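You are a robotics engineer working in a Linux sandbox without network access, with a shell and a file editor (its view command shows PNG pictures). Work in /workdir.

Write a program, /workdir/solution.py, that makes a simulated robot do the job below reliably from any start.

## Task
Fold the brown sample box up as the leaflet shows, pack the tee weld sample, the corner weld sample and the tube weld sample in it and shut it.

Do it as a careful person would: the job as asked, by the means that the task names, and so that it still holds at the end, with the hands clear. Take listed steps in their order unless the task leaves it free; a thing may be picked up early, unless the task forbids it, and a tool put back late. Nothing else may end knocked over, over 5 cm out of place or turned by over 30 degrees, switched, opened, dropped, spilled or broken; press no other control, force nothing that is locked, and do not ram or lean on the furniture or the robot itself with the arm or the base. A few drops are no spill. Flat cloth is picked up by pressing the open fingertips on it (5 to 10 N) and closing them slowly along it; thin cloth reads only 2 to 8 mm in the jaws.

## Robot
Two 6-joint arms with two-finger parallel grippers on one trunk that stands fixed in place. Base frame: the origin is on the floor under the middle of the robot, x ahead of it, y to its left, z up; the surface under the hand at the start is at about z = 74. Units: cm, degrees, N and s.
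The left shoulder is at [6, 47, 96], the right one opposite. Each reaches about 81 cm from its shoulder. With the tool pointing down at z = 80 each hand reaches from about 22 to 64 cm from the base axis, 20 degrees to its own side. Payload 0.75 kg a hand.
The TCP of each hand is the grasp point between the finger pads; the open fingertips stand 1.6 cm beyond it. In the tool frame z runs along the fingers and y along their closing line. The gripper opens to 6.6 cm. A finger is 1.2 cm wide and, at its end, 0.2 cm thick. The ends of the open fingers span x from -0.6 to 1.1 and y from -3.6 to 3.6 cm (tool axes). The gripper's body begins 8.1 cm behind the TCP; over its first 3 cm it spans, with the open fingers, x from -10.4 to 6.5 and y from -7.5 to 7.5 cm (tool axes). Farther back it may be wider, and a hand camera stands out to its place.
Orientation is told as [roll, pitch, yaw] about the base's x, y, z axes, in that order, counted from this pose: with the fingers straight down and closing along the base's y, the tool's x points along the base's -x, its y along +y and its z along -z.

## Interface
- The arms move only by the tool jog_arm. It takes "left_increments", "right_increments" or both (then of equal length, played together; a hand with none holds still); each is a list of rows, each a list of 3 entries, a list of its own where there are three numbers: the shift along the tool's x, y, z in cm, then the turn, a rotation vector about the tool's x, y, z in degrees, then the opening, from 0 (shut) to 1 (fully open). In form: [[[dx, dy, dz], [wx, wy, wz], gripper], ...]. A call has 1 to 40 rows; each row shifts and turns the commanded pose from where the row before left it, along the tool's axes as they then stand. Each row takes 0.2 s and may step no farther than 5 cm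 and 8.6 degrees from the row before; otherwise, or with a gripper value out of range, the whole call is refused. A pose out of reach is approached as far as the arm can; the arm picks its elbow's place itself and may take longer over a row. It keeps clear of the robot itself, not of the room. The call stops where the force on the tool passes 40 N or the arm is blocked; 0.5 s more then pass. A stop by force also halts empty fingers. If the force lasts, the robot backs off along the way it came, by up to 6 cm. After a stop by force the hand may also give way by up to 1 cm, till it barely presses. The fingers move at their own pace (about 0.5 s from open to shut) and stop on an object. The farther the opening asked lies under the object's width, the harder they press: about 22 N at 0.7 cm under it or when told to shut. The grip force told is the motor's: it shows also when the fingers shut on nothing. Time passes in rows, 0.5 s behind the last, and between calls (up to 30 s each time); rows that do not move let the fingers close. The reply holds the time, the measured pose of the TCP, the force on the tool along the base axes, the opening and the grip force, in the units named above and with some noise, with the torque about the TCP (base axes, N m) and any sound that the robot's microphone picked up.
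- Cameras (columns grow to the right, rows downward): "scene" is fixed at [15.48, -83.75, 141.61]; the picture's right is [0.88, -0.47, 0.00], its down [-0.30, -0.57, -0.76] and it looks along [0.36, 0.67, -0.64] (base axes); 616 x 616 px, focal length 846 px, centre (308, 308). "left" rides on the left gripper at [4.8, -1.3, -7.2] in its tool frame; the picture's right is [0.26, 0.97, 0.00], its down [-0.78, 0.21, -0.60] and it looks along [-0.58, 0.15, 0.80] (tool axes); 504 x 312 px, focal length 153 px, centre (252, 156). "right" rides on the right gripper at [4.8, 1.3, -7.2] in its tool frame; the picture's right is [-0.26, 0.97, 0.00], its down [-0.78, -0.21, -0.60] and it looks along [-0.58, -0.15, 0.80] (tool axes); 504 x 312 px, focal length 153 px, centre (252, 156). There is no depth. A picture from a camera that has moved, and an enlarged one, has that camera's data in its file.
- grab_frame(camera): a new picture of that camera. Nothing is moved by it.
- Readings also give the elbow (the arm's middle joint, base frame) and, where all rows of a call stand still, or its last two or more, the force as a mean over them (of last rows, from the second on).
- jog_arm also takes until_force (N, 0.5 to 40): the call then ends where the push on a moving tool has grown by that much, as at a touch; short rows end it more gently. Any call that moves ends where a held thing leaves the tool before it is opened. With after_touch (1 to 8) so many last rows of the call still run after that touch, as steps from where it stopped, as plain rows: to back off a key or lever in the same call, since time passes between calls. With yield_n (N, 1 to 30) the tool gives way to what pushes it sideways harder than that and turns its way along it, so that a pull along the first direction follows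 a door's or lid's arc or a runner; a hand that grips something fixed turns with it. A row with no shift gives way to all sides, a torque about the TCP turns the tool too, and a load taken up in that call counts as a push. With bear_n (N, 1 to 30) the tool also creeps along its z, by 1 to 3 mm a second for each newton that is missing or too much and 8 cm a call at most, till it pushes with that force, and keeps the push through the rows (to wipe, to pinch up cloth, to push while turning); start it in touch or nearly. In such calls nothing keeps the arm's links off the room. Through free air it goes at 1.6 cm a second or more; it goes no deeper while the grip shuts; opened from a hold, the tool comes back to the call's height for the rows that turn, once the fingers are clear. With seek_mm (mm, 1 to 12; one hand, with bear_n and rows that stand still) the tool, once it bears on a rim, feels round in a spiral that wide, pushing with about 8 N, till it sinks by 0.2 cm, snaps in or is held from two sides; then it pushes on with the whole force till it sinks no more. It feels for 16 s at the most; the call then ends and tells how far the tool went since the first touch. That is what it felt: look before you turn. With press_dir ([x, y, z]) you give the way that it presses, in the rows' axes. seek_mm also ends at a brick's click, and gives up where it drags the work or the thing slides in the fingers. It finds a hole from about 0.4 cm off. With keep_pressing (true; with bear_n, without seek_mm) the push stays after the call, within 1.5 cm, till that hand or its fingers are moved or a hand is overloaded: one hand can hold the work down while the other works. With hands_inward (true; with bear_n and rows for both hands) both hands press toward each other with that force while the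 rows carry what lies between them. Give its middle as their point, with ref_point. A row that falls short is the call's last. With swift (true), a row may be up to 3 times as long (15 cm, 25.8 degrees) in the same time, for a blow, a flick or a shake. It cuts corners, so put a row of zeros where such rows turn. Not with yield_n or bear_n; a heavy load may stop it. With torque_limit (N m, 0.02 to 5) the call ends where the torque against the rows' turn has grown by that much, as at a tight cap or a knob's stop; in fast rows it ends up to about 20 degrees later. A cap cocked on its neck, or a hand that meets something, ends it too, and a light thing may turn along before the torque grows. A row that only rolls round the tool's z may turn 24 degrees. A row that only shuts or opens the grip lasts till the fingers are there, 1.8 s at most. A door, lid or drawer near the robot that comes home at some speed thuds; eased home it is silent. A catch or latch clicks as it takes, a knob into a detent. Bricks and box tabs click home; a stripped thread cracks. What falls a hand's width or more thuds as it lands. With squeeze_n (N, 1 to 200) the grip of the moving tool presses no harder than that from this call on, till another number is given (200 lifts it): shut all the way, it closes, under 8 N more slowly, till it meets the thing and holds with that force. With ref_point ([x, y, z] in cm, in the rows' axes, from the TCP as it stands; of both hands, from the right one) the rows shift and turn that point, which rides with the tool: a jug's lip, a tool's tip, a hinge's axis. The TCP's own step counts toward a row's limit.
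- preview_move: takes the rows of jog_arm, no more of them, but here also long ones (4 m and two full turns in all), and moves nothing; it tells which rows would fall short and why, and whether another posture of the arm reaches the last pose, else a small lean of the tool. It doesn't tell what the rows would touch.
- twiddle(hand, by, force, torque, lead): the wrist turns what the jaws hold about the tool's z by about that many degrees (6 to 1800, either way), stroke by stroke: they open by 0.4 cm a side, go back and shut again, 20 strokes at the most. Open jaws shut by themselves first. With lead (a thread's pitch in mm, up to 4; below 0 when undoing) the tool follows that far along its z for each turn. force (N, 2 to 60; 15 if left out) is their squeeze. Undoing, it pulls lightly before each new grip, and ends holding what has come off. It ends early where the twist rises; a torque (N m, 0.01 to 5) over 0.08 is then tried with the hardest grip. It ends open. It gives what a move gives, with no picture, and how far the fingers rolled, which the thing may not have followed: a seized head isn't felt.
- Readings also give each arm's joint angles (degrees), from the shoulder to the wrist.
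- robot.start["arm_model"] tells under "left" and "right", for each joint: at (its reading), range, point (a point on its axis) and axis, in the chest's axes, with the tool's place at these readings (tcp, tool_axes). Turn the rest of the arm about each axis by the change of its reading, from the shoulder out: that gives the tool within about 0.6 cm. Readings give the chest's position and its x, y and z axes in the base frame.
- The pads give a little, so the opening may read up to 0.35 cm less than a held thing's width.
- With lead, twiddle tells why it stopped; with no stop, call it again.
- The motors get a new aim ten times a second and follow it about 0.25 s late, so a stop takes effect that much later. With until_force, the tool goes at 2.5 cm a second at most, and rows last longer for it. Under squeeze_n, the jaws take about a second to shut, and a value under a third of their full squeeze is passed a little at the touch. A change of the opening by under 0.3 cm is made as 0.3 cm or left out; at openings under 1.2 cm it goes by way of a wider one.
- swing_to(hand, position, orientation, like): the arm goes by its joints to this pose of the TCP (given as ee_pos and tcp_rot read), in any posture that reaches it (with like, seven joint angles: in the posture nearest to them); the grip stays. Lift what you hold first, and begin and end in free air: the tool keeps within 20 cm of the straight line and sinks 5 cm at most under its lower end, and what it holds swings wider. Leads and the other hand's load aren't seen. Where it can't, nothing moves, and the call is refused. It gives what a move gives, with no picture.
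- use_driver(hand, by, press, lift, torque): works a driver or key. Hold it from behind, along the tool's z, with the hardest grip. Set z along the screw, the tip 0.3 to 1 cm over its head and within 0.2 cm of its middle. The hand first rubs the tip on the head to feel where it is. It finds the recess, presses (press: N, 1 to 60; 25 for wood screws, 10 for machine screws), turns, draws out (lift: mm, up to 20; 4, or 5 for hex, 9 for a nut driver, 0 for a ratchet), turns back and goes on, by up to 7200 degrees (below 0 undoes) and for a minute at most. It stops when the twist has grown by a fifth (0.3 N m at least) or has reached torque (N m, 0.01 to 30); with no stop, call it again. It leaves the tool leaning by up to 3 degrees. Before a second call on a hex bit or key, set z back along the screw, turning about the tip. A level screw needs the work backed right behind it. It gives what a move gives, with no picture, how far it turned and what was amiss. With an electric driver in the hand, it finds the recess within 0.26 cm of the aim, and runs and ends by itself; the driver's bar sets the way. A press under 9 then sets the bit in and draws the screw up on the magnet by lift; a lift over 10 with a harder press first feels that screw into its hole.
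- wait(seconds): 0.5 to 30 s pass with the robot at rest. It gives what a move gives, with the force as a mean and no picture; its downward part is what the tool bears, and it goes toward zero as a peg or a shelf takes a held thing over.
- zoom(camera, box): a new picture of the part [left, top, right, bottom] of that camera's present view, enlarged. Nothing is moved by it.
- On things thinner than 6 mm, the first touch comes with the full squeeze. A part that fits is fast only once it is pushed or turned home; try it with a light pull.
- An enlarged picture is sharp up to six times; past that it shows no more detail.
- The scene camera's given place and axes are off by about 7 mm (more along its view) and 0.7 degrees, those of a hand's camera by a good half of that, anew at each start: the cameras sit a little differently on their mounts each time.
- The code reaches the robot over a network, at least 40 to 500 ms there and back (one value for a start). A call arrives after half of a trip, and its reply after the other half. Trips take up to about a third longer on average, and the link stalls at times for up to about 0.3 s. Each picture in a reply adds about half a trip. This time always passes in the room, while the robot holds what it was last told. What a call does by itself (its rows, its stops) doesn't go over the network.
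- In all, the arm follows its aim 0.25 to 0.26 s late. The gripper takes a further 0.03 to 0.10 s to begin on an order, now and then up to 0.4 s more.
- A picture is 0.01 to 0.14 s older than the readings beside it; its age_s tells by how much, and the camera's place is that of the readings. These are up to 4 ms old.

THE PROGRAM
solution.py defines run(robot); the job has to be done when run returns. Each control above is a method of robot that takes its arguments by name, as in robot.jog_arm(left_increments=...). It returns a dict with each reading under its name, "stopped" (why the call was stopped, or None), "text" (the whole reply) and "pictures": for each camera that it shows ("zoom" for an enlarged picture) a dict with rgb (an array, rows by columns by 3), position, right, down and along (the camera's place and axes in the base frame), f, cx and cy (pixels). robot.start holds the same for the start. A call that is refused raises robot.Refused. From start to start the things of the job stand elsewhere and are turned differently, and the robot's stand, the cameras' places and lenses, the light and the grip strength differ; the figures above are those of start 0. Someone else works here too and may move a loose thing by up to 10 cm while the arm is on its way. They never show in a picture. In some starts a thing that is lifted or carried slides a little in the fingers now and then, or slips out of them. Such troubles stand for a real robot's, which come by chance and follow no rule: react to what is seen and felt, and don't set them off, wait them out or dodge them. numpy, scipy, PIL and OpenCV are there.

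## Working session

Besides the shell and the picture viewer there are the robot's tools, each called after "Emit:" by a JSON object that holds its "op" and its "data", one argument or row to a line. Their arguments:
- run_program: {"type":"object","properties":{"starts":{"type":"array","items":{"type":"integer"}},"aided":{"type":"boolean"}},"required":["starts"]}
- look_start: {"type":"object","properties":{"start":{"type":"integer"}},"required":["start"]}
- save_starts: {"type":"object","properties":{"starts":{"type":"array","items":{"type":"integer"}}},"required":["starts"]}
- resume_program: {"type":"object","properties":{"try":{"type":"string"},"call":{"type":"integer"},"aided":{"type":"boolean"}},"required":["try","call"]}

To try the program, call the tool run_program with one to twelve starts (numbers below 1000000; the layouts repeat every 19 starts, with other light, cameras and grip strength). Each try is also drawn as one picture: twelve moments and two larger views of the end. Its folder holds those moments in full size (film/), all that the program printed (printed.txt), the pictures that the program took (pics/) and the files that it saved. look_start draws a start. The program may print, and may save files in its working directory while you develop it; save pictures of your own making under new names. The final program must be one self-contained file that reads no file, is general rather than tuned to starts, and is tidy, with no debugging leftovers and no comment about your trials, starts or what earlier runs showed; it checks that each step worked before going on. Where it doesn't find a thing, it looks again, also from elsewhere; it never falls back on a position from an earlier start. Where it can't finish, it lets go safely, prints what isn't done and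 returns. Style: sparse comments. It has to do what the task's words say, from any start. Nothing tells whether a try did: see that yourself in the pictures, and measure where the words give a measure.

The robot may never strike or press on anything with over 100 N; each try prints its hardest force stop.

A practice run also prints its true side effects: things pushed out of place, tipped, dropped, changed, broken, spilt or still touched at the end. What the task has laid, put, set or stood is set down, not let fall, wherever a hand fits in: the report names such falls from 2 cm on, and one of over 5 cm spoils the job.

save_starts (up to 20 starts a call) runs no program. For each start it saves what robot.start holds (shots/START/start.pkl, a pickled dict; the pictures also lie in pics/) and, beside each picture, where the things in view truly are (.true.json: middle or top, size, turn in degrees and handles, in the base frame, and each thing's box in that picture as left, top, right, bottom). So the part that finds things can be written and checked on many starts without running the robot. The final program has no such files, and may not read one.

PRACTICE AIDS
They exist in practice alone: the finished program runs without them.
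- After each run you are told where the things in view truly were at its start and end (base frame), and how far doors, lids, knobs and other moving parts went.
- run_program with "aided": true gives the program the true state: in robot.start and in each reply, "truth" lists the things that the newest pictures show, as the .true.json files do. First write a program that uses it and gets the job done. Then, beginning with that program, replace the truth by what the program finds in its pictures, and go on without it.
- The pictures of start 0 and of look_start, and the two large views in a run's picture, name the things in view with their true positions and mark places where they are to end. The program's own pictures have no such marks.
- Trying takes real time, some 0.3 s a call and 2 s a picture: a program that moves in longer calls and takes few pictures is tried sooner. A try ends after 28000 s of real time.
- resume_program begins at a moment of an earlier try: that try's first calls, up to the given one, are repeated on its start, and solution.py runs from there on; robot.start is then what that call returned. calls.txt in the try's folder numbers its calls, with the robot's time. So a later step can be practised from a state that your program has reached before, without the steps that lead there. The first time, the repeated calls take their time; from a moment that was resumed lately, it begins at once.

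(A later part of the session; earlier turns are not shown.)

View /tmp/m.png

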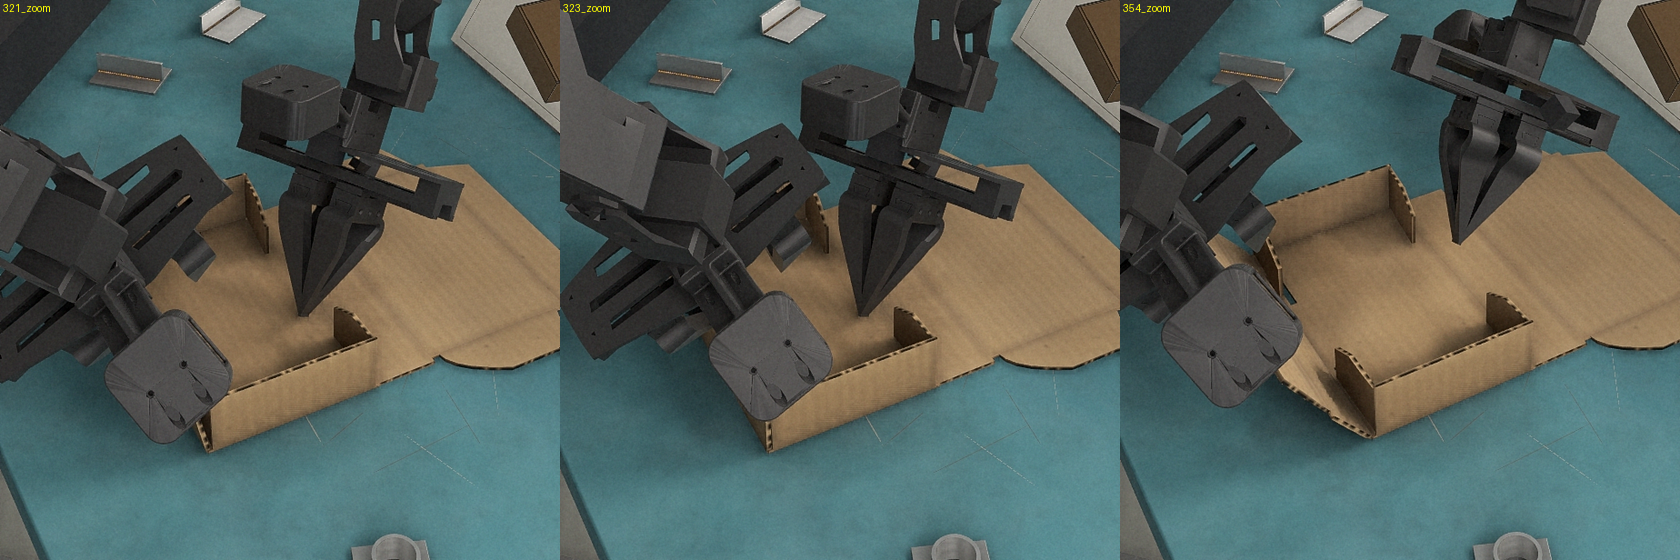

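```bash
cd /workdir; ls; wc -l src/*.py; cat src/f_fold.py
```

```text
__pycache__
dev
pics
runs
shots
solution.py
src
src_v1
src_v2
src_v3
src_v4
src_v5
start0
    85 src/a_math.py
   223 src/b_arm.py
   114 src/c_box.py
   346 src/d_sight.py
   404 src/e_job.py
   326 src/f_fold.py
   177 src/g_lid.py
   155 src/h_pack.py
   176 src/i_all.py
  2006 total
# ---------------------------------------------------------------- the tray

SIDES = (1, -1)
FLIPS = (1, -1)
TILTS = (0, 10, -10, 20, -20)
EARS = [(name, s) for s in (-1, 1) for name in ('back ear', 'front ear')]
WALLS = {name: 88 for name in [('side', 1), ('side', -1), *EARS]}
TRAY = {name: 90 for name in ('front', 'top', 'inner', ('side', 1), ('side', -1), ('front ear', 1), ('front ear', -1))}
FRONT_STANCES = [{'front': f, 'top': t, 'inner': i} for f, t, i in product(range(35, 96, 12), range(0, 91, 15), range(0, 91, 15))]
STANCES = [{'base': 0, 'back': a} for a in range(0, 72, 8)] + [{'base': a, 'back': 0} for a in range(24, 72, 8)]
TILT_STEPS = vec(0, 14, 32, 62, 92)
DRAG_SPOTS = {'base': list(product((-6, 0, 6), (-3, 3))), 'lid': list(product((-6, 0, 6), (12, 17))), 'front': list(product((-6, 0, 6), [-7.6])),
              ('side', -1): [(-11, 0)], ('side', 1): [(11, 0)]}


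def resistance(width, angle, radius):
    """The force, at this radius, that bends a fresh crease of this width to the angle."""
    return 0.0165 * width * min(angle, 9 + 0.4 * angle) / radius


class Plane:
    """The upright plane across a crease: u runs outward from the crease, z up."""

    def __init__(self, origin, outward, flip, tilt):
        self.origin, self.outward, self.out, self.flip, self.tilt = vec(*origin, 0), outward, bearing(outward), flip, tilt
        self.floor = 0.11 + 0.5 * abs(sin(tilt))

    def __repr__(self): return 'Plane%s' % ((self.origin[0], self.flip, self.tilt),)  # debug
    def vector(self, u, z):
        return self.out * u + UP * z

    def finger(self, u, z, lean=8, gap=SPAN, push=(0, 0), outer=True):
        """The waypoint that puts the outer (or inner) fingertip at (u, z), the jaws closing in this plane."""
        R = tool(self.outward + 90 * self.flip, lean, self.outward) @ ry(self.tilt * self.flip)
        p = self.origin + self.vector(u, z) + self.vector(-cos(lean), sin(lean)) * gap / 2 * (1 if outer else -1)
        return p, R, gap / SPAN, self.vector(*push)

    def outer(self, box, arm):
        """Where the outer fingertip is, as (u, z)."""
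        p, R = arm.pose()
        tips = box.local([p + R[:, 1] * arm.gap / 2, p - R[:, 1] * arm.gap / 2]) - self.origin
        return vec(*max((tip @ self.out, tip[2]) for tip in tips))

    def under_edge(self, reach, steps):
        """The outer finger leads a panel's edge up: per step the angle, how far the tip reaches below the edge, and the push."""
        return [self.finger(reach + 0.5, z) for z in (5, self.floor)] + [
            self.finger(reach * cos(a) + 0.15 * sin(a) - 0.14 * below, self.floor + reach * sin(a) - below, push=(-force, 0)) for a, below, force in steps]

    def on_face(self, radius, angle, force=0):
        c, s = cos(angle), sin(angle)
        return self.finger(radius * c - 0.15 * s, self.floor + radius * s + 0.15 * c, push=(-force * s, force * c))


def plane_ways(way, origins, outward, tilts=TILTS, check=slice(None, None, 2)):
    planes = [Plane(origin, outward, flip, tilt) for origin, flip, tilt in product(origins, FLIPS, tilts)]
    return Ways(way, lambda plane: abs(plane.tilt) / 25, planes, check=check)


class Folder(Surveyor):
    def pick_edge(self, hand, plane, reach, angle, force):
        """Lifts a flat panel by friction on its cut edge, so that it stays off the table when let go. Gives the table's height."""
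        arm, start = self.rig[hand], reach + 0.4
        self.go(**{hand: plane.finger(start, 1.3)}, free=True)
        for depth in (0.5, 0.9):
            self.go(**{hand: plane.finger(start, plane.floor - depth)}, step=0.5)
            table = plane.outer(self.box, arm)[1]
            if table > plane.floor - depth + 0.25:
                break
        depth = np.clip(arm.fk(arm.q + arm.give(arm.q, 5 * UP))[0][2] - arm.fk(arm.q)[0][2], 0.3, 0.65)
        self.go(**{hand: plane.finger(start - 0.6, table - depth, 8, SPAN - 1.2, (-force - 1, 0))}, rest=2)
        note('table', table, depth, 'edge', plane.outer(self.box, arm))
        self.go(**{hand: plane.finger(start - 0.65, table + 0.6, 8, SPAN - 1.2, (-force - 1, 0))}, step=0.11, gently=True)
        way = [plane.finger(start - 0.6 - reach * (1 - cos(a)) - a / 150, table + reach * sin(a), 8, SPAN - 1.2, (-force * cos(a), 0))
               for a in np.linspace(14, angle, 6)]
        self.go(**{hand: way}, step=reach / 20, gently=True)
        peek(self, 'lifted')
        self.go(**{hand: [plane.finger(reach * cos(0.7 * angle) + 0.3, reach * sin(0.8 * angle)), plane.finger(reach + 0.6, 1.5)]}, step=0.8)
        return table

    def side_way(self, plane):
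        steps = ((7, 0.5, 2), (14, 0.7, 3), (22, 0.85, 3), (32, 1, 3), (45, 1.2, 2.8), (60, 1.2, 2.2), (75, 1.1, 2))
        return plane.under_edge(HEIGHT, steps) + [plane.on_face(2.9, a, force) for a, force in ((90, 2), (105, 2), (120, 2), (135, 2.5), (150, 4))]

    def side_plan(self, s):
        return plane_ways(self.side_way, [(s * SIDE_X, 0)], 90 - 90 * s, check=slice(1, None, 3)), tip_holds([(-3 * s, 0), (-6 * s, 0)], 90 + 90 * s)

    def fold_side(self, s):
        """Folds a side well past upright and holds it there a while, so that it springs back to upright."""
        hand, plane = self.set_up(*self.side_plan(s))
        name, way, peak, table = ('side', s), self.side_way(plane), 150, 0
        if self.box.angles[name] < 10:
            self.doubts = [any_angle(name, 0, 40)]
            table = self.pick_edge(hand, plane, HEIGHT, 42 + 5 * self.whim, 5 + self.whim)
            self.relook({name: 14})
            if self.box.angles[name] < 8:
                return
        self.doubts = [[{name: a, ('front ear', s): -20 * (a > 70), ('back ear', s): -20 * (a > 70)} for a in range(0, 121, 8)]]
        self.go(**{hand: way[1]}, step=0.6)
        self.go(**{hand: way[2:]}, step=0.5)
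        for force in (6, 8, 10, 12, 14, 14, 14):
            u, z = plane.outer(self.box, self.rig[hand])
            angle = np.degrees(np.arctan2(z - table - HALF_CARD, u)) % 360
            if angle > peak - 2:
                break
            self.go(**{hand: plane.on_face(2.9, peak, force)}, rest=3)
        peek(self, 'peak', angle, force)
        self.go(**{hand: plane.on_face(2.9, peak, 3)})
        self.rig.wait(15)
        self.go(**{hand: [plane.on_face(3, a) for a in (130, 110, 90)] + [plane.finger(2, z) for z in (3.5, 7)]})
        self.relook(self.doubts[0][11])

    def ear_way(self, name, flip, tilt):
        """The jaws take the corner between side and ear, turn with it and squeeze it flat."""
        way, radius, s, t = [], 2.7, name[1], PANELS[name].away[1]
        for a in (min(self.box.angles[name], -32) - 30, -25, 0, 25, 50, 75, 100, 120, 138, 152, 172 if t > 0 else 162):
            along, face = vec(-s * sin(a), t * cos(a), 0), vec(s * cos(a), t * sin(a), 0)
            on_ear = radius * along + np.interp(a, (0, 90, 172), (0.6, 0.5, 0.15)) * face
            on_side = vec(s * np.interp(a, (0, 60, 120, 172), (1.8, 1.3, 0.5, 0.15)), -t * radius, 0)
            across = on_ear - on_side
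            towards = np.degrees(np.arctan2(-across[0] * s * t, across[1] * s * t))
            push = -face * resistance(3.4, max(a, 0), radius) * (a < 110)
            way.append((vec(s * SIDE_X, t * EAR_Y, 2.1) + (on_ear + on_side) / 2, tool(towards + 90 - 90 * flip, tilt, towards),
                        min(1, length(across) / SPAN), push))
        return [(way[0][0] + UP * 4, *way[0][1:])] + way

    def ear_plan(self, name):
        s = name[1]
        return (Ways(partial(self.ear_way, name), lambda flip, tilt: (15 - tilt) / 20, FLIPS, (15, 8, 0), check=slice(1, None, 2)),
                tip_holds([(-6 * s, 0), (-6 * s, -9), (-6 * s, 12)], 90 + 90 * s))

    def fold_ear(self, name):
        hand, *kind = self.set_up(*self.ear_plan(name))
        way = self.ear_way(name, *kind)
        self.doubts = [any_angle(name, -32, 112)]
        self.go(**{hand: way[1]}, free=True)
        self.go(**{hand: way[2:]}, step=0.6, rest=2)
        peek(self, 'flat', self.rig[hand].gap, self.tip(hand) - way[-1][0])
        back = [(p, R, grip, NO_PUSH) for p, R, grip, _ in way[-3:-8:-1]]
        self.go(**{hand: back + [(back[-1][0] + UP * 4,)]}, step=1.2)
        self.relook({name: 96})

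    def right_way(self, s, facing, lean, towards):
        R = tool(facing, lean, 90 - 90 * s + towards)
        return [(vec(s * (SIDE_X + u), 0, z), R, 0, vec(-s * force, 0, 0)) for u, z, force in ((3, 6, 0), (3, 3, 0), (0, 3, 1), (2.5, 3, 0), (2.5, 7, 0))]

    def right_plan(self):
        return *(Ways(partial(self.right_way, s), lambda facing, lean, towards: (lean == 15) * 0.3 - abs(sin(facing)) * 0.3,
                      range(0, 360, 45), (15, 30), (-45, 0, 45), check=slice(1, 3)) for s in SIDES), True

    def right_sides(self):
        """Pushes both sides upright at once, so that their edges stop the front wall."""
        plan = self.right_plan()
        hand, *kinds = self.agree(*plan)
        ways = {h: ways.way(*kind) for h, ways, kind in zip((hand, OTHER[hand]), plan, kinds)}
        self.let_go()
        self.hover(**{h: way[0] for h, way in ways.items()})
        self.relook()
        self.go(**{h: way[1] for h, way in ways.items()}, free=True)
        self.go(**{h: way[2:] for h, way in ways.items()}, step=0.6)
        self.doubts = [any_angle(('side', s), 70, 102) for s in SIDES]
        self.relook()

    def tilt_way(self, name, s, flip, lean):
        """The jaws hold a side and rear the base up about the crease of the front or back wall. Should they slip, the ear stops them."""
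        t, crease = PANELS[name].away[1], PANELS[name].pivot
        p, R = vec(s * SIDE_X, 4.2 * t, 2.1), tool(90 * flip, lean, -90 * t)
        way = [(crease + A @ (p - crease), A @ R, 0, vec(0, t * along, -down))
               for A, along, down in zip(rx(-t * TILT_STEPS), (0, 0, 2, 1.5, 0), (0, 0, 7, 7, 2))]
        return [(p + vec(0, -t, z), R, 0.45, NO_PUSH) for z in (7, 0)] + way

    def tilt_plan(self, name):
        crease, card = PANELS[name].pivot, self.box.local(self.box.spots())
        card = card[card @ PANELS[name].away < 0] - crease
        return Ways(partial(self.tilt_way, name), lambda s, flip, lean: abs(lean - 35) / 20, SIDES, FLIPS, (50, 45, 40, 35, 30),
                    card=crease + card @ rx(PANELS[name].away[1] * np.r_[0, 0, TILT_STEPS])), WATCHES

    def raise_wall(self, name):
        """Creases the front or back wall against the table; it comes up when the base is set down again."""
        hand, *kind = self.set_up(*self.tilt_plan(name))
        way, self.doubts = self.tilt_way(name, *kind), [STANCES if name == 'back' else any_angle(name, 0, 72)]
        self.go(**{hand: [way[1], (*way[2][:2], 0.45)]}, free=True)
        self.go(**{hand: way[2]}, rest=4)
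        self.go(**{hand: way[3:]}, spin=4)
        peek(self, 'peak', self.tip(hand) - way[-1][0], self.rig.reply[hand + '_grip_force'])
        self.rig.wait(10)
        self.go(**{hand: [(*point[:3], NO_PUSH) for point in way[:1:-1]]}, step=1.2, spin=4, rest=2)
        self.go(**{hand: [(None, None, 0.45), (), (), way[1], way[0]]})
        self.relook({name: 44})

    def roll_way(self, plane):
        """One finger leads the inner wall over and slips off its edge; the other keeps the front wall just short of upright."""
        def lead(front, bent, at, lean, slack, push):
            top, slope = min(0.85 * bent, 90), front + bent
            u, z = (HEIGHT * bearing(front) + 0.68 * bearing(front + top) + at * bearing(slope) + HALF_CARD * bearing(slope - 90))[:2]
            gap = (HALF_CARD - u * sin(front) + z * cos(front)) / sin(front + lean) + slack + (4.2 - z) * max(cos(front + lean), 0)
            return plane.finger(u, z + HALF_CARD, lean, np.clip(gap, 0, SPAN), push, outer=False)

        front, bent = self.box.angles['front'], self.box.angles['top'] + self.box.angles['inner']
        if bent < 62:
            way = [lead(f, max(bent, b), 2.7, 32, 1.5, push) for f, b, push in ((front - 10, 0, (0, 0)), (70, 12, (-0.7, 0)), (90, 35, (-1.5, -0.5)))]
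            way.append(lead(91, max(bent, 55), 2.9, 30, 1.2, (-1.2, -1)))
        else:
            way = [plane.finger(2.8 * cos(a) + HALF_CARD, 2.8 * sin(a), 44, gap, (-force, 0))
                   for a, gap, force in ((front - 15, SPAN, 0), (70, SPAN, 2), (88, SPAN, 4), (88, 5.4, 4))]
        way += [lead(f, max(b, min(bent, 102)), *rest) for f, b, *rest in (
            (89, 70, 2.6, 28, 1.3, (-0.5, -2.5)), (85, 84, 2.5, 25, 1.1, (0.5, -3.5)), (85, 102, 2.3, 18, 0.9, (0.5, -4.5)),
            (86, 120, 2.5, 10, 0.6, (0.5, -5)), (88, 138, 2.8, 2, 0.3, (0.5, -5)), (89, 145, 3.3, -4, 0.2, (0.5, -4)))]
        p, R, grip, _ = way[0]
        return [(p - R[:, 2] * 3 + UP * 2.5, R, grip, NO_PUSH)] + way + [plane.finger(u, z + plane.floor, -4, gap, push, outer=False) for u, z, gap, push in (
            (-2.85, 0.5, 3.2, (0, -3)), (-0.85, 0.7, 0.9, (-1.5, 0)), (-0.85, 0.7, 0.9, (0, -30)))]

    def roll_plan(self):
        return (plane_ways(self.roll_way, [(x, -WALL_Y) for x in (2, 0, -2)], -90, check=[0, 1, 3, 5, 7, 9, 11, 13]),
                tip_holds([(-2, 4), (2, 4), (-5, 3), (5, 3)], 90))

    def roll_front(self):
        """Rolls the front wall over the ears, pinches it and presses the tabs into their slots."""
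        hand, plane = self.set_up(*self.roll_plan())
        way, arm = self.roll_way(plane)[:-1], self.rig[hand]
        self.doubts = [FRONT_STANCES]
        self.go(**{hand: way[1]}, free=True)
        self.go(**{hand: way[2:4]}, step=0.5, spin=4)  # debug
        peek(self, 'up', self.tip(hand) - way[3][0])
        self.go(**{hand: way[4:7]}, step=0.5, spin=4)
        peek(self, 'over', self.tip(hand) - way[6][0], arm.gap - way[6][2] * SPAN)
        self.go(**{hand: way[7:-3]}, step=0.4, spin=4)  # debug
        peek(self, 'half', self.tip(hand) - way[-4][0], arm.gap - way[-4][2] * SPAN)
        self.go(**{hand: way[-3:-1]}, step=0.4, spin=4)
        for _ in range(3):
            high = self.tip(hand)[2] - way[-2][0][2]
            peek(self, 'down', self.tip(hand) - way[-2][0], arm.gap - way[-2][2] * SPAN)
            if high < 0.25:
                break
            if high > 2:
                raise Trouble('the inner wall does not go down')
            self.go(**{hand: (self.box.local(arm.goal[0]) - UP * min(high, 0.6),)}, step=0.3)
        self.rig.heard = ''
        self.go(**{hand: [way[-1], (None, None, 0)]}, step=0.15, rest=1)
        peek(self, 'closed', arm.gap, self.tip(hand) - way[-1][0])
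        for force in (20, 28, 30, 30):
            if self.rig.heard.count('click') < 2 and arm.gap < 2.2:
                self.go(**{hand: (None, None, None, (0, 0, -force))}, rest=5)
        p = self.tip(hand)
        self.go(**{hand: [(p, None, None, NO_PUSH), (None, None, 0.6), (p + UP * 7,)]})
        if 'click' in self.rig.heard:
            self.box, self.locked, self.doubts = self.box.bent(TRAY), list(TRAY), []
        else:
            self.rig.wait(8)
        self.relook()

    def drag_way(self, place, hand, spot, facing):
        """A fingertip, pressed on the card, goes along with it to a place."""
        R = self.box.axes.T @ tool(facing, 20, 110 * self.rig[hand].side)
        points = [self.box.local(self.box.towards(place, t).world(spot + UP * (2 * HALF_CARD + lowest(R)))) for t in np.linspace(0, 1, 7)]
        return [(p, R, 0, (0.3 * d / max(length(d), 0.01) - UP) * self.press) for p, d in zip(points, np.gradient(points, axis=0))]

    def stroke(self, place):
        """The fingertips' ways for one drag to a place: with both hands or, if the blank need not turn, with one. Or None."""
        spots, options = [vec(*spot, 0) for name, some in DRAG_SPOTS.items() if self.box.angles.get(name, 0) < 10 for spot in some], []
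        for h in HANDS:
            ways = Ways(partial(self.drag_way, place, h), lambda spot, facing: abs(facing) / 200, spots, (0, 60, -60, 120, -120), check=slice(0, None, 2))
            kinds, bodies, margins = self.postures(h, ways)
            margins = np.minimum(margins, apart(bodies[:, 0, 0], self.card_balls(above=1)))
            options.append([(h, ways.kinds[k], b, min(m, 3), ways.cost[k]) for k, b, m in zip(kinds, bodies, margins) if m > 0])
        best, choice = -np.inf, ()
        for left, right in product(*options):
            spread = length(left[1][0] - right[1][0])
            bonus = min(spread, 24) / 6 - left[4] - right[4]
            if spread > 11 and min(left[3], right[3]) + bonus > best:
                least = min(left[3], right[3], apart(left[2], right[2]).min())
                if least > 0.3 and least + bonus > best:
                    best, choice = least + bonus, (left, right)
        if not choice and abs(wrap(place[2] - self.box.place[2])) < 1:
            choice = sorted(options[0] + options[1], key=lambda o: o[4] - o[3] + length(o[1][0] - MIDDLE) / 5)[:1]
        return {h: self.drag_way(place, h, *kind) for h, kind, *_ in choice}

    def drag_stops(self, place):
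        """The places by which the blank gets to a place without touching the leaflet: straight, or turning where there is room."""
        def leeway(box):
            return min(apart(self.card_balls(box), self.leaflet), 2 * self.inland(box.world(MIDDLE)) - 12)

        best, goal = (np.inf, None), Box(place, self.box.angles)
        least, ends = min(leeway(self.box), leeway(goal), 2) - 0.3, [box.world(MIDDLE) for box in (self.box, goal)]
        for shift in sorted(product(range(-9, 10, 3), range(-9, 10, 3), [0]), key=length):
            middle = ends[1] + shift
            turning = [centred(middle, box.place[2]).bent(box.angles) for box in (self.box, goal)]
            for boxes in ([self.box, goal], [self.box, *turning, goal])[int(length(ends[1] - ends[0]) > 10):]:
                if all(leeway(a.towards(b.place, t)) > least for a, b in zip(boxes, boxes[1:]) for t in np.linspace(0, 1, 13)):
                    return [b.place for a, b in zip(boxes, boxes[1:]) if a.off(b.place) > 1]
        raise Trouble('there is no room to turn the blank')

    def drag(self, place):
        """One stroke of the blank's way to a place."""
        stop = (self.drag_stops(place) or [place])[0]
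        turn_left = abs(wrap(stop[2] - self.box.place[2]))
        stops = [self.box.towards(stop, 1 / parts).place for parts in np.ceil(turn_left / 65 + 0.01) + np.arange(3)]
        for stop_now in stops + [centred(Box(stop).world(MIDDLE), self.box.place[2]).place]:
            ways = self.stroke(stop_now)
            if ways:
                break
        else:
            raise Trouble('the hands cannot drag the blank')
        note('drag', {h: w[0][0][:2] for h, w in ways.items()}, stop_now)
        self.let_go()
        self.hover(**{h: (ways[h][0][0] + UP * 6, *ways[h][0][1:]) if h in ways else self.local_aside(h) for h in HANDS})
        if self.relook() > 2:
            raise Trouble('the blank has moved')
        self.go(**{h: (way[0][0] + UP,) for h, way in ways.items()}, free=True)
        self.go(**{h: [way[0][:3], (None, None, None, -self.press * UP)] for h, way in ways.items()}, step=0.5)
        self.go(**ways, step=0.9)
        for _ in range(3):
            misses = {h: (self.box.world(way[-1][0]) - self.rig[h].pose()[0]) * [1, 1, 0] for h, way in ways.items()}
            note('  misses', *misses.values())
            if max(map(length, misses.values())) > 0.3:
                self.rig.move({h: [(self.rig[h].goal[0] + miss,)] for h, miss in misses.items()}, step=0.8)
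        self.go(**{h: [(self.tip(h) + UP * z, None, None, -force * UP) for z, force in ((0, self.press), (1, 0), (8, 0))] for h in ways})
        wanted, self.box = self.box.off(stop_now), Box(stop_now, self.box.angles)
        if self.relook() > 0.6 * wanted:
            self.press = min(self.press + 2, 12)
        note('  dragged', wanted, self.box.off(stop_now), self.press)

    def local_aside(self, hand):
        p, R, grip = self.aside(hand)
        return self.box.local(p), self.box.axes.T @ R, grip
```

```bash
cd /workdir; cat src/e_job.py
```

```text
# ---------------------------------------------------------------- moving about and looking

OTHER = {'left': 'right', 'right': 'left'}
NO_PUSH = (0, 0, 0)


def tool(facing, lean=0., towards=0.):
    """Fingers down with the hand's camera on the side `facing`, the hand then leant over `towards`; both are bearings."""
    return turn(vec(-sin(towards), cos(towards), 0) * lean) @ rz(facing + 180) @ DOWN


def lowest(R):
    """How far a corner of the shut fingertips hangs below their middle."""
    return 0.5 * abs(R[2, 0]) + 0.2 * abs(R[2, 1])


def apart(a, b):
    """The least gap between two sets of balls, over any leading axes."""
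    far = (a[..., :3]**2).sum(-1)[..., None] + (b[..., :3]**2).sum(-1)[..., None, :] - 2 * a[..., :3] @ b[..., :3].swapaxes(-1, -2)
    return (np.sqrt(np.maximum(far, 0)) - a[..., 3:] - b[..., None, :, 3]).min((-1, -2), initial=99)


def as_balls(points, radius=0.3):
    return np.concatenate([points, np.full((*points.shape[:-1], 1), radius)], -1)


def in_step(free):
    """The quickest way through a table of which steps of two routes may be held at once, or None."""
    ways = {(0, 0): [(0, 0)]}
    for i, j in np.argwhere(free):
        before = [ways[k] for k in ((i - 1, j - 1), (i - 1, j), (i, j - 1)) if k in ways]
        if before:
            ways[i, j] = min(before, key=len) + [(i, j)]
    return ways.get((free.shape[0] - 1, free.shape[1] - 1))


def any_angle(name, low, high):
    return [{name: a} for a in range(low, high + 1, 8)]


class Ways:
    """All kinds of a hand's way through waypoints (p, R, opening, push) in the box's axes, and what each kind costs.
    check picks the waypoints to try for room; card gives, for each of them, points of card that go along."""

    def __init__(self, way, cost, *choices, check=slice(None), card=np.zeros((1, 0, 3))):
        self.way, self.kinds, self.card = way, list(product(*choices)), card
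        self.cost = np.array([cost(*kind) for kind in self.kinds], float)
        ways = [way(*kind) for kind in self.kinds]
        self.p, self.R, self.grip, self.push = (np.array([[point[i] for point in way] for way in ways], float)[:, check] for i in range(4))


def tip_holds(spots, away):
    """The shut fingertips press the card on the table."""
    def way(spot, lean, towards, facing):
        R = tool(away + towards + facing, lean, away + towards)
        return [(vec(*spot, 2 * HALF_CARD + lowest(R) + z), R, 0, -force * UP) for z, force in ((5, 0), (1, 0), (0, 0), (0, 16))]

    return Ways(way, lambda spot, lean, towards, facing: 0.005 * lean - 0.3 * cos(facing),
                spots, (12, 26, 40), range(-90, 91, 30), range(0, 360, 45), check=slice(-1, None))


def watch_way(side, distance, facing, lean):
    return [(MIDDLE + bearing(side) * distance + UP * 16, tool(side + facing, lean, side), 1, NO_PUSH)]


WATCHES = Ways(watch_way, lambda side, distance, facing, lean: distance / 16 - lean / 60 + 0.3 * (facing == 0),
               range(0, 360, 30), (15, 22, 29, 38), (0, 70, -70), (0, 18))


class Bench:
    def __init__(self, robot):
        self.robot, self.rig, self.rng = robot, Rig(robot), np.random.default_rng(0)
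        self.box = self.anchor = self.holding = self.scene = None
        self.leaflet, self.table, self.sightings, self.surveyed = np.zeros((0, 4)), None, [], []
        self.samples, self.places, self.doubts, self.locked = {}, {}, [], []
        self.whim, self.press = 0, 7

    def inland(self, points):
        """How far points lie within the table's edges."""
        return -(points[..., :2] @ self.table[:, :2].T + self.table[:, 2]).max(-1)

    def room(self, bodies):
        """Clearance of an arm from the table, the robot's stand and the leaflet."""
        (x, y, z, radius), foot = np.moveaxis(bodies, -1, 0), self.rig['left'].shoulder
        stand = np.hypot(np.maximum(x - 17.5, 0), np.maximum(z - 83.5, 0)) - radius
        post = np.hypot(np.hypot(x - foot[0], np.abs(y) - foot[1]), np.maximum(z - foot[2] - 2, 0)) - 10.5 - radius
        return np.min([stand.min((-1, -2)), post[..., :len(HAND_BALLS)].min((-1, -2)), (z - radius)[..., 0, 6:].min(-1) - TABLE,
                       apart(bodies[..., 0, :, :], self.leaflet)], 0)

    def card_balls(self, box=None, above=-1):
        points = (box or self.box).spots() if self.box else np.zeros((0, 3))
        return as_balls(points[points[:, 2] > TABLE + above])

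    def postures(self, hand, ways):
        """The kinds of a way that a hand can take, the arm's balls along each, and the margin that each leaves."""
        arm, B = self.rig[hand], self.box.axes
        q = arm.solve(self.box.world(ways.p), B @ ways.R)
        ease = arm.ease(q).min(1) * (np.abs(np.diff(q, axis=1)) < (120, 120, 120, 60, 120, 120)).all((1, 2))
        kinds = np.flatnonzero(ease > 0)
        q, push = q[kinds], ways.push[kinds] @ B.T
        bodies, ease = arm.bodies(q, ways.grip[kinds], push), np.minimum(ease[kinds], arm.ease(arm.commanded(q, push)).min(1) + 2)
        backing = np.where(push[..., 2] < -5, self.inland(self.box.world(ways.p[kinds])) - 1, 99)
        beside = apart(bodies[:, :, 0, 6:], as_balls(self.box.world(ways.card)))
        margins = np.min([ease / 4, self.room(bodies).min(1), backing.min(1), beside.min(1)], 0)
        return kinds[margins > 0], bodies[margins > 0], margins[margins > 0]

    def share(self, ways, holds=None, touching=False):
        """The margin, the working hand, the kind of its way and that of the other hand's hold, at their best; or None."""
        best, choice = -np.inf, None
        for hand in HANDS:
            kinds, swept, margins = self.postures(hand, ways)
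            costs = ways.cost[kinds] - 0.1 * np.minimum(margins, 6) + self.whim * self.rng.random(len(kinds))
            margins, spots, rooms, prices = np.minimum(margins, 3), [0], np.array([3]), 0
            if holds and len(kinds):
                spots, held, rooms = self.postures(OTHER[hand], holds)
                held, prices = held[:, -1], holds.cost[spots] + self.whim * self.rng.random(len(spots))
                if not touching:
                    rooms = np.min([rooms] + [apart(held[:, 0], card) + spare for card, spare in (
                        (self.card_balls(above=1), 1.5), (self.card_balls(above=6), 0.7), (as_balls(self.box.world(ways.card.reshape(-1, 3))), -3))], 0)
                if self.holding and self.holding[0] != hand:
                    p, R = self.holding[1][-1][:2]
                    prices = prices - ((length(holds.p[spots, -1] - p) < 0.01) & (np.abs(holds.R[spots, -1] - R).max((1, 2)) < 0.01))
            for i in np.argsort(costs - margins)[:10 * bool(len(spots))]:
                least = np.minimum(rooms, margins[i])
                if holds and (least - prices).max() - costs[i] > best:
                    least = np.minimum(least, apart(held, np.concatenate(swept[i], 1)).min(1))
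                scores = np.where(least > 0, least - prices - costs[i], -np.inf)
                k = scores.argmax()
                if scores[k] > best:
                    best, choice = scores[k], (least[k], hand, ways.kinds[kinds[i]], holds and holds.kinds[spots[k]])
        return choice

    def agree(self, *plan):
        choice = self.share(*plan)
        if not choice:
            raise Cramped(*plan)
        note('share', choice)
        return choice[1:]

    def route(self, arm, p, R, rise, back):
        """Joint angles along a way that goes up and out to the arm's own side, across by the joints, and back down."""
        def leg(p, R, near):
            top = vec(*p[:2], max(p[2], TABLE + rise))
            return [arm.ik(point, R, near) for point in [p] + [top] * int(top[2] > p[2]) + [top + vec(0, arm.side * back, 0)] * (back > 0)]

        knots = leg(*arm.goal, arm.q + arm.offset) + leg(p, R, arm.solve(p, R))[::-1]
        if any(q is None for q in knots):
            return None
        route = knots[:1]
        for a, b in zip(knots, knots[1:]):
            P, Q = arm.fk(np.linspace(a, b, 5))
            n = max(length(np.diff(P, axis=0)).max(), length(turn_of(Q[:-1].swapaxes(1, 2) @ Q[1:])).max() / 3.5)
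            route += list(np.linspace(a, b, int(np.ceil(n)) + 1)[1:])
        return np.array(route)

    def routes(self, hand, goal, card):
        """A hand's routes that keep clear of the room and the card, with the arm's balls along them."""
        arm, found = self.rig[hand], []
        if goal is None:
            return [([None], arm.bodies(arm.q + arm.offset, arm.grip, arm.push)[None])]
        for back in (0, 7, 15):
            clear = []
            for rise in (0, 7, 10, 14, 19, 25):
                route = self.route(arm, *goal[:2], rise, back) if len(clear) < 2 else None
                if route is not None:
                    balls = arm.bodies(route, max(arm.grip, goal[2]))
                    gaps = np.c_[self.room(balls) - 1, apart(balls[:, 0], card) - 1, balls[:, 0, 0, 2] - TABLE - 5, arm.ease(route) / 4 - 1]
                    if (gaps > np.minimum(np.minimum(gaps[0], gaps[-1]), 0.5) - 0.4).all():
                        clear.append((route, balls))
            found += clear
        return found

    def travel(self, **goals):
        """Takes hands through free air to (p, R, opening), given in the base frame."""
        card, best = self.card_balls(), None
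        pairs = product(*[self.routes(h, goals.get(h), card) for h in HANDS])
        for (left, a), (right, b) in sorted(pairs, key=lambda pair: max(len(route) for route, _ in pair)):
            if best is None or max(len(left), len(right)) < len(best):
                gaps = apart(a[:, None], b).min(-1)
                steps = in_step(gaps > min(2.5, gaps[0, 0] - 0.3, gaps[-1, -1] - 0.3))
                if steps and (best is None or len(steps) < len(best)):
                    best = [{'left': left[i], 'right': right[j]} for i, j in steps]
        if best is None:
            raise Trouble('there is no free way for the hands')
        self.rig.play({h: [(*self.rig[h].fk(step[h]), goals[h][2], np.zeros(3)) for step in best[1:] or best] for h in goals}, free=True, swift=True)

    def aside(self, hand):
        side = self.rig[hand].side
        return vec(28, 32 * side, TABLE + 20), tool(80 * side), 1

    def reach(self, **goals):
        """Like travel, but where no way is free the hands draw back first."""
        try:
            self.travel(**goals)
        except Trouble as trouble:
            if 'free way' not in str(trouble):
                raise
            self.travel(**{h: self.aside(h) for h in goals})
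            self.travel(**goals)

    def hover(self, **goals):
        self.reach(**{h: (self.box.world(p), self.box.axes @ R, grip) for h, (p, R, grip, *_) in goals.items()})

    def go(self, step=1.5, spin=6., free=False, rest=0, gently=False, **ways):
        """Moves hands through waypoints (p, R, opening, push) given in the box's axes; None keeps a value."""
        B = self.box.axes
        maps = (self.box.world, lambda R: B @ R, float, lambda f: B @ vec(*f))
        ways = {h: [[None if v is None else f(v) for v, f in zip(point, maps)] for point in (way if isinstance(way, list) else [way])]
                for h, way in ways.items()}
        self.rig.move(ways, step, spin, free, rest, gently=gently)
        if self.anchor:  # the card goes along with the fingertip that holds it down
            hand, before = self.anchor
            self.anchor = (hand, self.rig[hand].pose()[0])
            self.box = Box(self.box.place + (self.anchor[1] - before) * [1, 1, 0], self.box.angles)

    def tip(self, hand):
        return self.box.local(self.rig[hand].pose()[0])

    def view(self, camera):
        arm = self.rig.arms.get(camera)
        view = View(self.robot.grab_frame(camera=camera)['pictures'][camera], arm)
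        view.eye, view.axes = view.pose(arm.mount, arm.offset) if arm else self.scene or view.given
        return view

    def relook(self, hoped=()):
        """Finds the box afresh, with those angles that the step in hand has left in doubt. Gives how far off it was."""
        views, expected = [self.view(camera) for camera in (*HANDS, 'scene')], self.box.bent(dict(hoped))
        doubted = {name for options in self.doubts for option in options for name in option}
        for wide in (False, True):
            box = search_box(views, expected) if wide else expected
            for reaches in ((14, 8), (6, 3, 2)):
                for options in self.doubts:
                    box = likeliest(views, [box] + [box.bent(option) for option in options])
                loose = {k: 8 if k in doubted else 2 for k in CREASES if (box.angles[k] or k in doubted) and k not in self.locked}
                box, matched, missed = place_box(views, box, loose, reaches=reaches)
            looked(self, views, box, matched, missed, wide)
            if matched > 50 and missed < 0.4 * matched:
                self.box, self.doubts = box, []
                return box.off(expected.place)
        raise Trouble('the box is not to be seen as it should be')

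    def let_go(self):
        if self.holding:
            hand, hold = self.holding
            shift = (self.tip(hand) - hold[-1][0]) * [1, 1, 0]
            self.anchor = self.holding = None
            self.go(**{hand: [(p + shift, *rest) for p, *rest in hold[-2::-1]]})

    def set_up(self, ways, holds=WATCHES):
        """Shares out a step, brings one hand to its start and the other to hold or watch, and looks again."""
        hand, kind, grip = self.agree(ways, holds)
        other, start, hold = OTHER[hand], ways.way(*kind)[0], holds.way(*grip)
        if self.holding and self.holding[0] == other and all(map(np.allclose, self.holding[1][-1], hold[-1])):
            try:
                self.hover(**{hand: start})
            except Trouble:
                self.let_go()
        else:
            self.let_go()
        if not self.holding:
            self.hover(**{hand: start, other: hold[0]})
        if self.relook() > 2:
            raise Trouble('the box has moved')
        if len(hold) > 1 and not self.holding:
            self.go(**{other: hold[1]}, free=True)
            self.anchor, self.holding = (other, self.rig[other].pose()[0]), (other, hold)
            self.go(**{other: hold[2:]}, step=0.5)
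        return hand, *kind

    def withdraw(self):
        """Eases off, lets go of whatever the jaws hold and takes the hands up and away."""
        self.anchor = self.holding = self.rig.carrying = None
        for h, arm in self.rig.arms.items():
            p, R = arm.pose()
            if p[2] < TABLE + 15:
                grip = min(1, arm.gap / SPAN + 0.3) if arm.grip < 0.1 and arm.gap > 0.12 else arm.grip
                try:
                    self.rig.move({h: [(p, R, None, np.zeros(3)), (None, None, grip), (), (p - 3 * R[:, 2],), (p - 3 * R[:, 2] + 4 * UP,)]})
                except Trouble:
                    continue
        self.travel(**{h: self.aside(h) for h in HANDS})
        if self.rig.adrift:
            self.rig.restate()

    def recover(self):
        """Draws back after trouble and finds the box again; if that fails it stays in doubt."""
        self.doubts = self.doubts or [[]]
        for step in (self.withdraw, self.relook):
            try:
                step()
            except Trouble as trouble:
                note('TROUBLE in recovery', trouble)
                continue


class Surveyor(Bench):
    def sight(self, view, box):
        """Corrects a view's pose by the flat blank. Gives how surely, or None if the blank isn't where it should be."""
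        pose = (view.eye, view.axes)
        _, cover, matched, missed = place_camera(view, box)
        if matched > 50 and missed < 0.12 * matched:
            return cover
        view.eye, view.axes = pose

    def find_blank(self, views):
        best = (100, None)
        for box in blank_guesses(views):
            score = 0
            for view in views:
                pose = (view.eye, view.axes)
                _, _, matched, missed = place_camera(view, box)
                view.eye, view.axes = pose
                score += max(matched - 2 * missed, 0)
            best = max(best, (score, box), key=lambda b: b[0])
        return best[1]

    def find_things(self):
        """Finds the flat blank and the leaflet, from other places too if need be."""
        views = [View(self.robot.start['pictures'][camera], self.rig.arms.get(camera)) for camera in ('scene', *HANDS)]
        for x, y, facing in ((28, 32, 80), (28, 14, 0), (30, 36, 150), (28, 32, 80)):
            self.box = self.find_blank(views)
            if self.box:
                for view in views:
                    self.sight(view, self.box)
                self.leaflet = find_leaflet(views)
                if len(self.leaflet):
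                    return
            self.travel(**{h: (vec(x, y * arm.side, TABLE + 27), tool(facing * arm.side), 1) for h, arm in self.rig.arms.items()})
            views = [self.view(camera) for camera in ('scene', *HANDS)]
        if not self.box:
            raise Trouble('could not find the blank')

    def outlooks(self, hand, count):
        """Postures from which a hand's camera sees much of the blank, unlike each other and in a short round."""
        arm, draw = self.rig[hand], partial(self.rng.uniform, size=1500)
        R = np.array(list(map(tool, draw(-110, 110) + 90 * arm.side, draw(0, 35), draw(0, 360))))
        p = self.box.world(MIDDLE) + np.outer(draw(8, 18), UP) + rz(90 * arm.side + draw(-70, 70))[..., 0] * draw(0, 28)[:, None]
        q = arm.solve(p, R)
        fit = np.flatnonzero((arm.ease(q) > 10) & (self.room(arm.bodies(np.nan_to_num(q), 1)) > 3))
        if len(fit) < count:
            raise Trouble('the %s hand cannot look at the blank' % hand)
        rim = self.box.world(np.concatenate([panel.corners for panel in PANELS.values()]))
        d = (rim - (p + R @ arm.camera[0])[:, None]) @ R @ arm.camera[1]
        u, v = np.moveaxis(d[..., :2] / np.maximum(d[..., 2:], 0.1), -1, 0)
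        seen = (np.abs(u) < 1.55) & (v > -0.97) & ((v < -0.3) | (np.abs(u) < 0.3) & (v < 0.5))
        fit = sorted(fit, key=lambda i: -(seen[i] / np.maximum(length(d[i]), 22)).sum())[:max(len(fit) // 4, count)]
        chosen = fit[:1]
        while len(chosen) < count:
            chosen.append(max(fit, key=lambda i: length((q[chosen] - q[i]) * [2, 2, 2, 1, 1, 0.5]).min()))
        return [(p[i], R[i], 1) for i in sorted(chosen, key=lambda i: q[i, 5], reverse=bool(q[chosen, 5].mean() < arm.q[5]))]

    def survey(self, count):
        """Looks at the flat blank from several sides, which also tells how the arms and cameras truly sit."""
        before, sightings = self.view('scene'), []
        for h in HANDS:
            for i, goal in enumerate(self.outlooks(h, count)):
                self.reach(**{h: goal}, **({} if i else {OTHER[h]: self.aside(OTHER[h])}))
                view = self.view(h)
                sightings.append((view, self.sight(view, self.box), len(self.surveyed)))
        self.travel(**{h: self.aside(h) for h in HANDS})
        after = self.view('scene')
        changed = (before.kind * after.kind < 0).sum() / max(after.card.sum(), 1)
        sightings = [s for s in sightings if s[1] is not None]
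        note('survey', len(sightings), changed)
        if changed > 0.02 or any(sum(s[0].arm.name == h for s in sightings) < count / 2 for h in HANDS):
            return None
        self.sightings += sightings
        self.surveyed = calibrate(self.rig.arms, self.sightings, self.surveyed + [self.box])
        self.box, views = self.surveyed[-1], [view for view, _, _ in sightings]
        for arm in self.rig.arms.values():
            arm.goal = arm.pose()
        for view in views:
            view.eye, view.axes = view.pose(view.arm.mount, view.arm.offset)
        place_camera(after, self.box, 1.2, 1.2)
        self.scene = (after.eye, after.axes)
        return views + [after] + [self.view(h) for h in HANDS]

    def take_stock(self, count):
        for _ in range(4):
            try:
                views = self.survey(count)
                if views:
                    return views
            except Trouble as trouble:
                note('TROUBLE survey', trouble)
                self.recover()
                self.doubts = []
            self.box = self.find_blank([self.view(camera) for camera in ('scene', *HANDS)]) or self.box
        raise Trouble('could not get a steady look at the blank')

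    def spot_samples(self, views, near=None):
        """Notes the samples that the views show on the table, or near a place."""
        allowed = (self.inland(GRID) > 0) & (length(GRID[..., :2]) < 80) & (gap_to(self.leaflet, GRID) > 5)
        found = find_samples(views, self.box, allowed & (near is None or length(GRID[..., :2] - near[:2]) < 16), self.samples)
        for name, place in found.items():
            for other, old in list(self.samples.items()):
                if other not in found and length(old[:2] - place[:2]) < 2.5:
                    self.samples[other] = self.samples.get(name)
            self.samples = {k: v for k, v in self.samples.items() if v is not None}
        self.samples.update(found)
        spotted(self, views, found)
        return found
```

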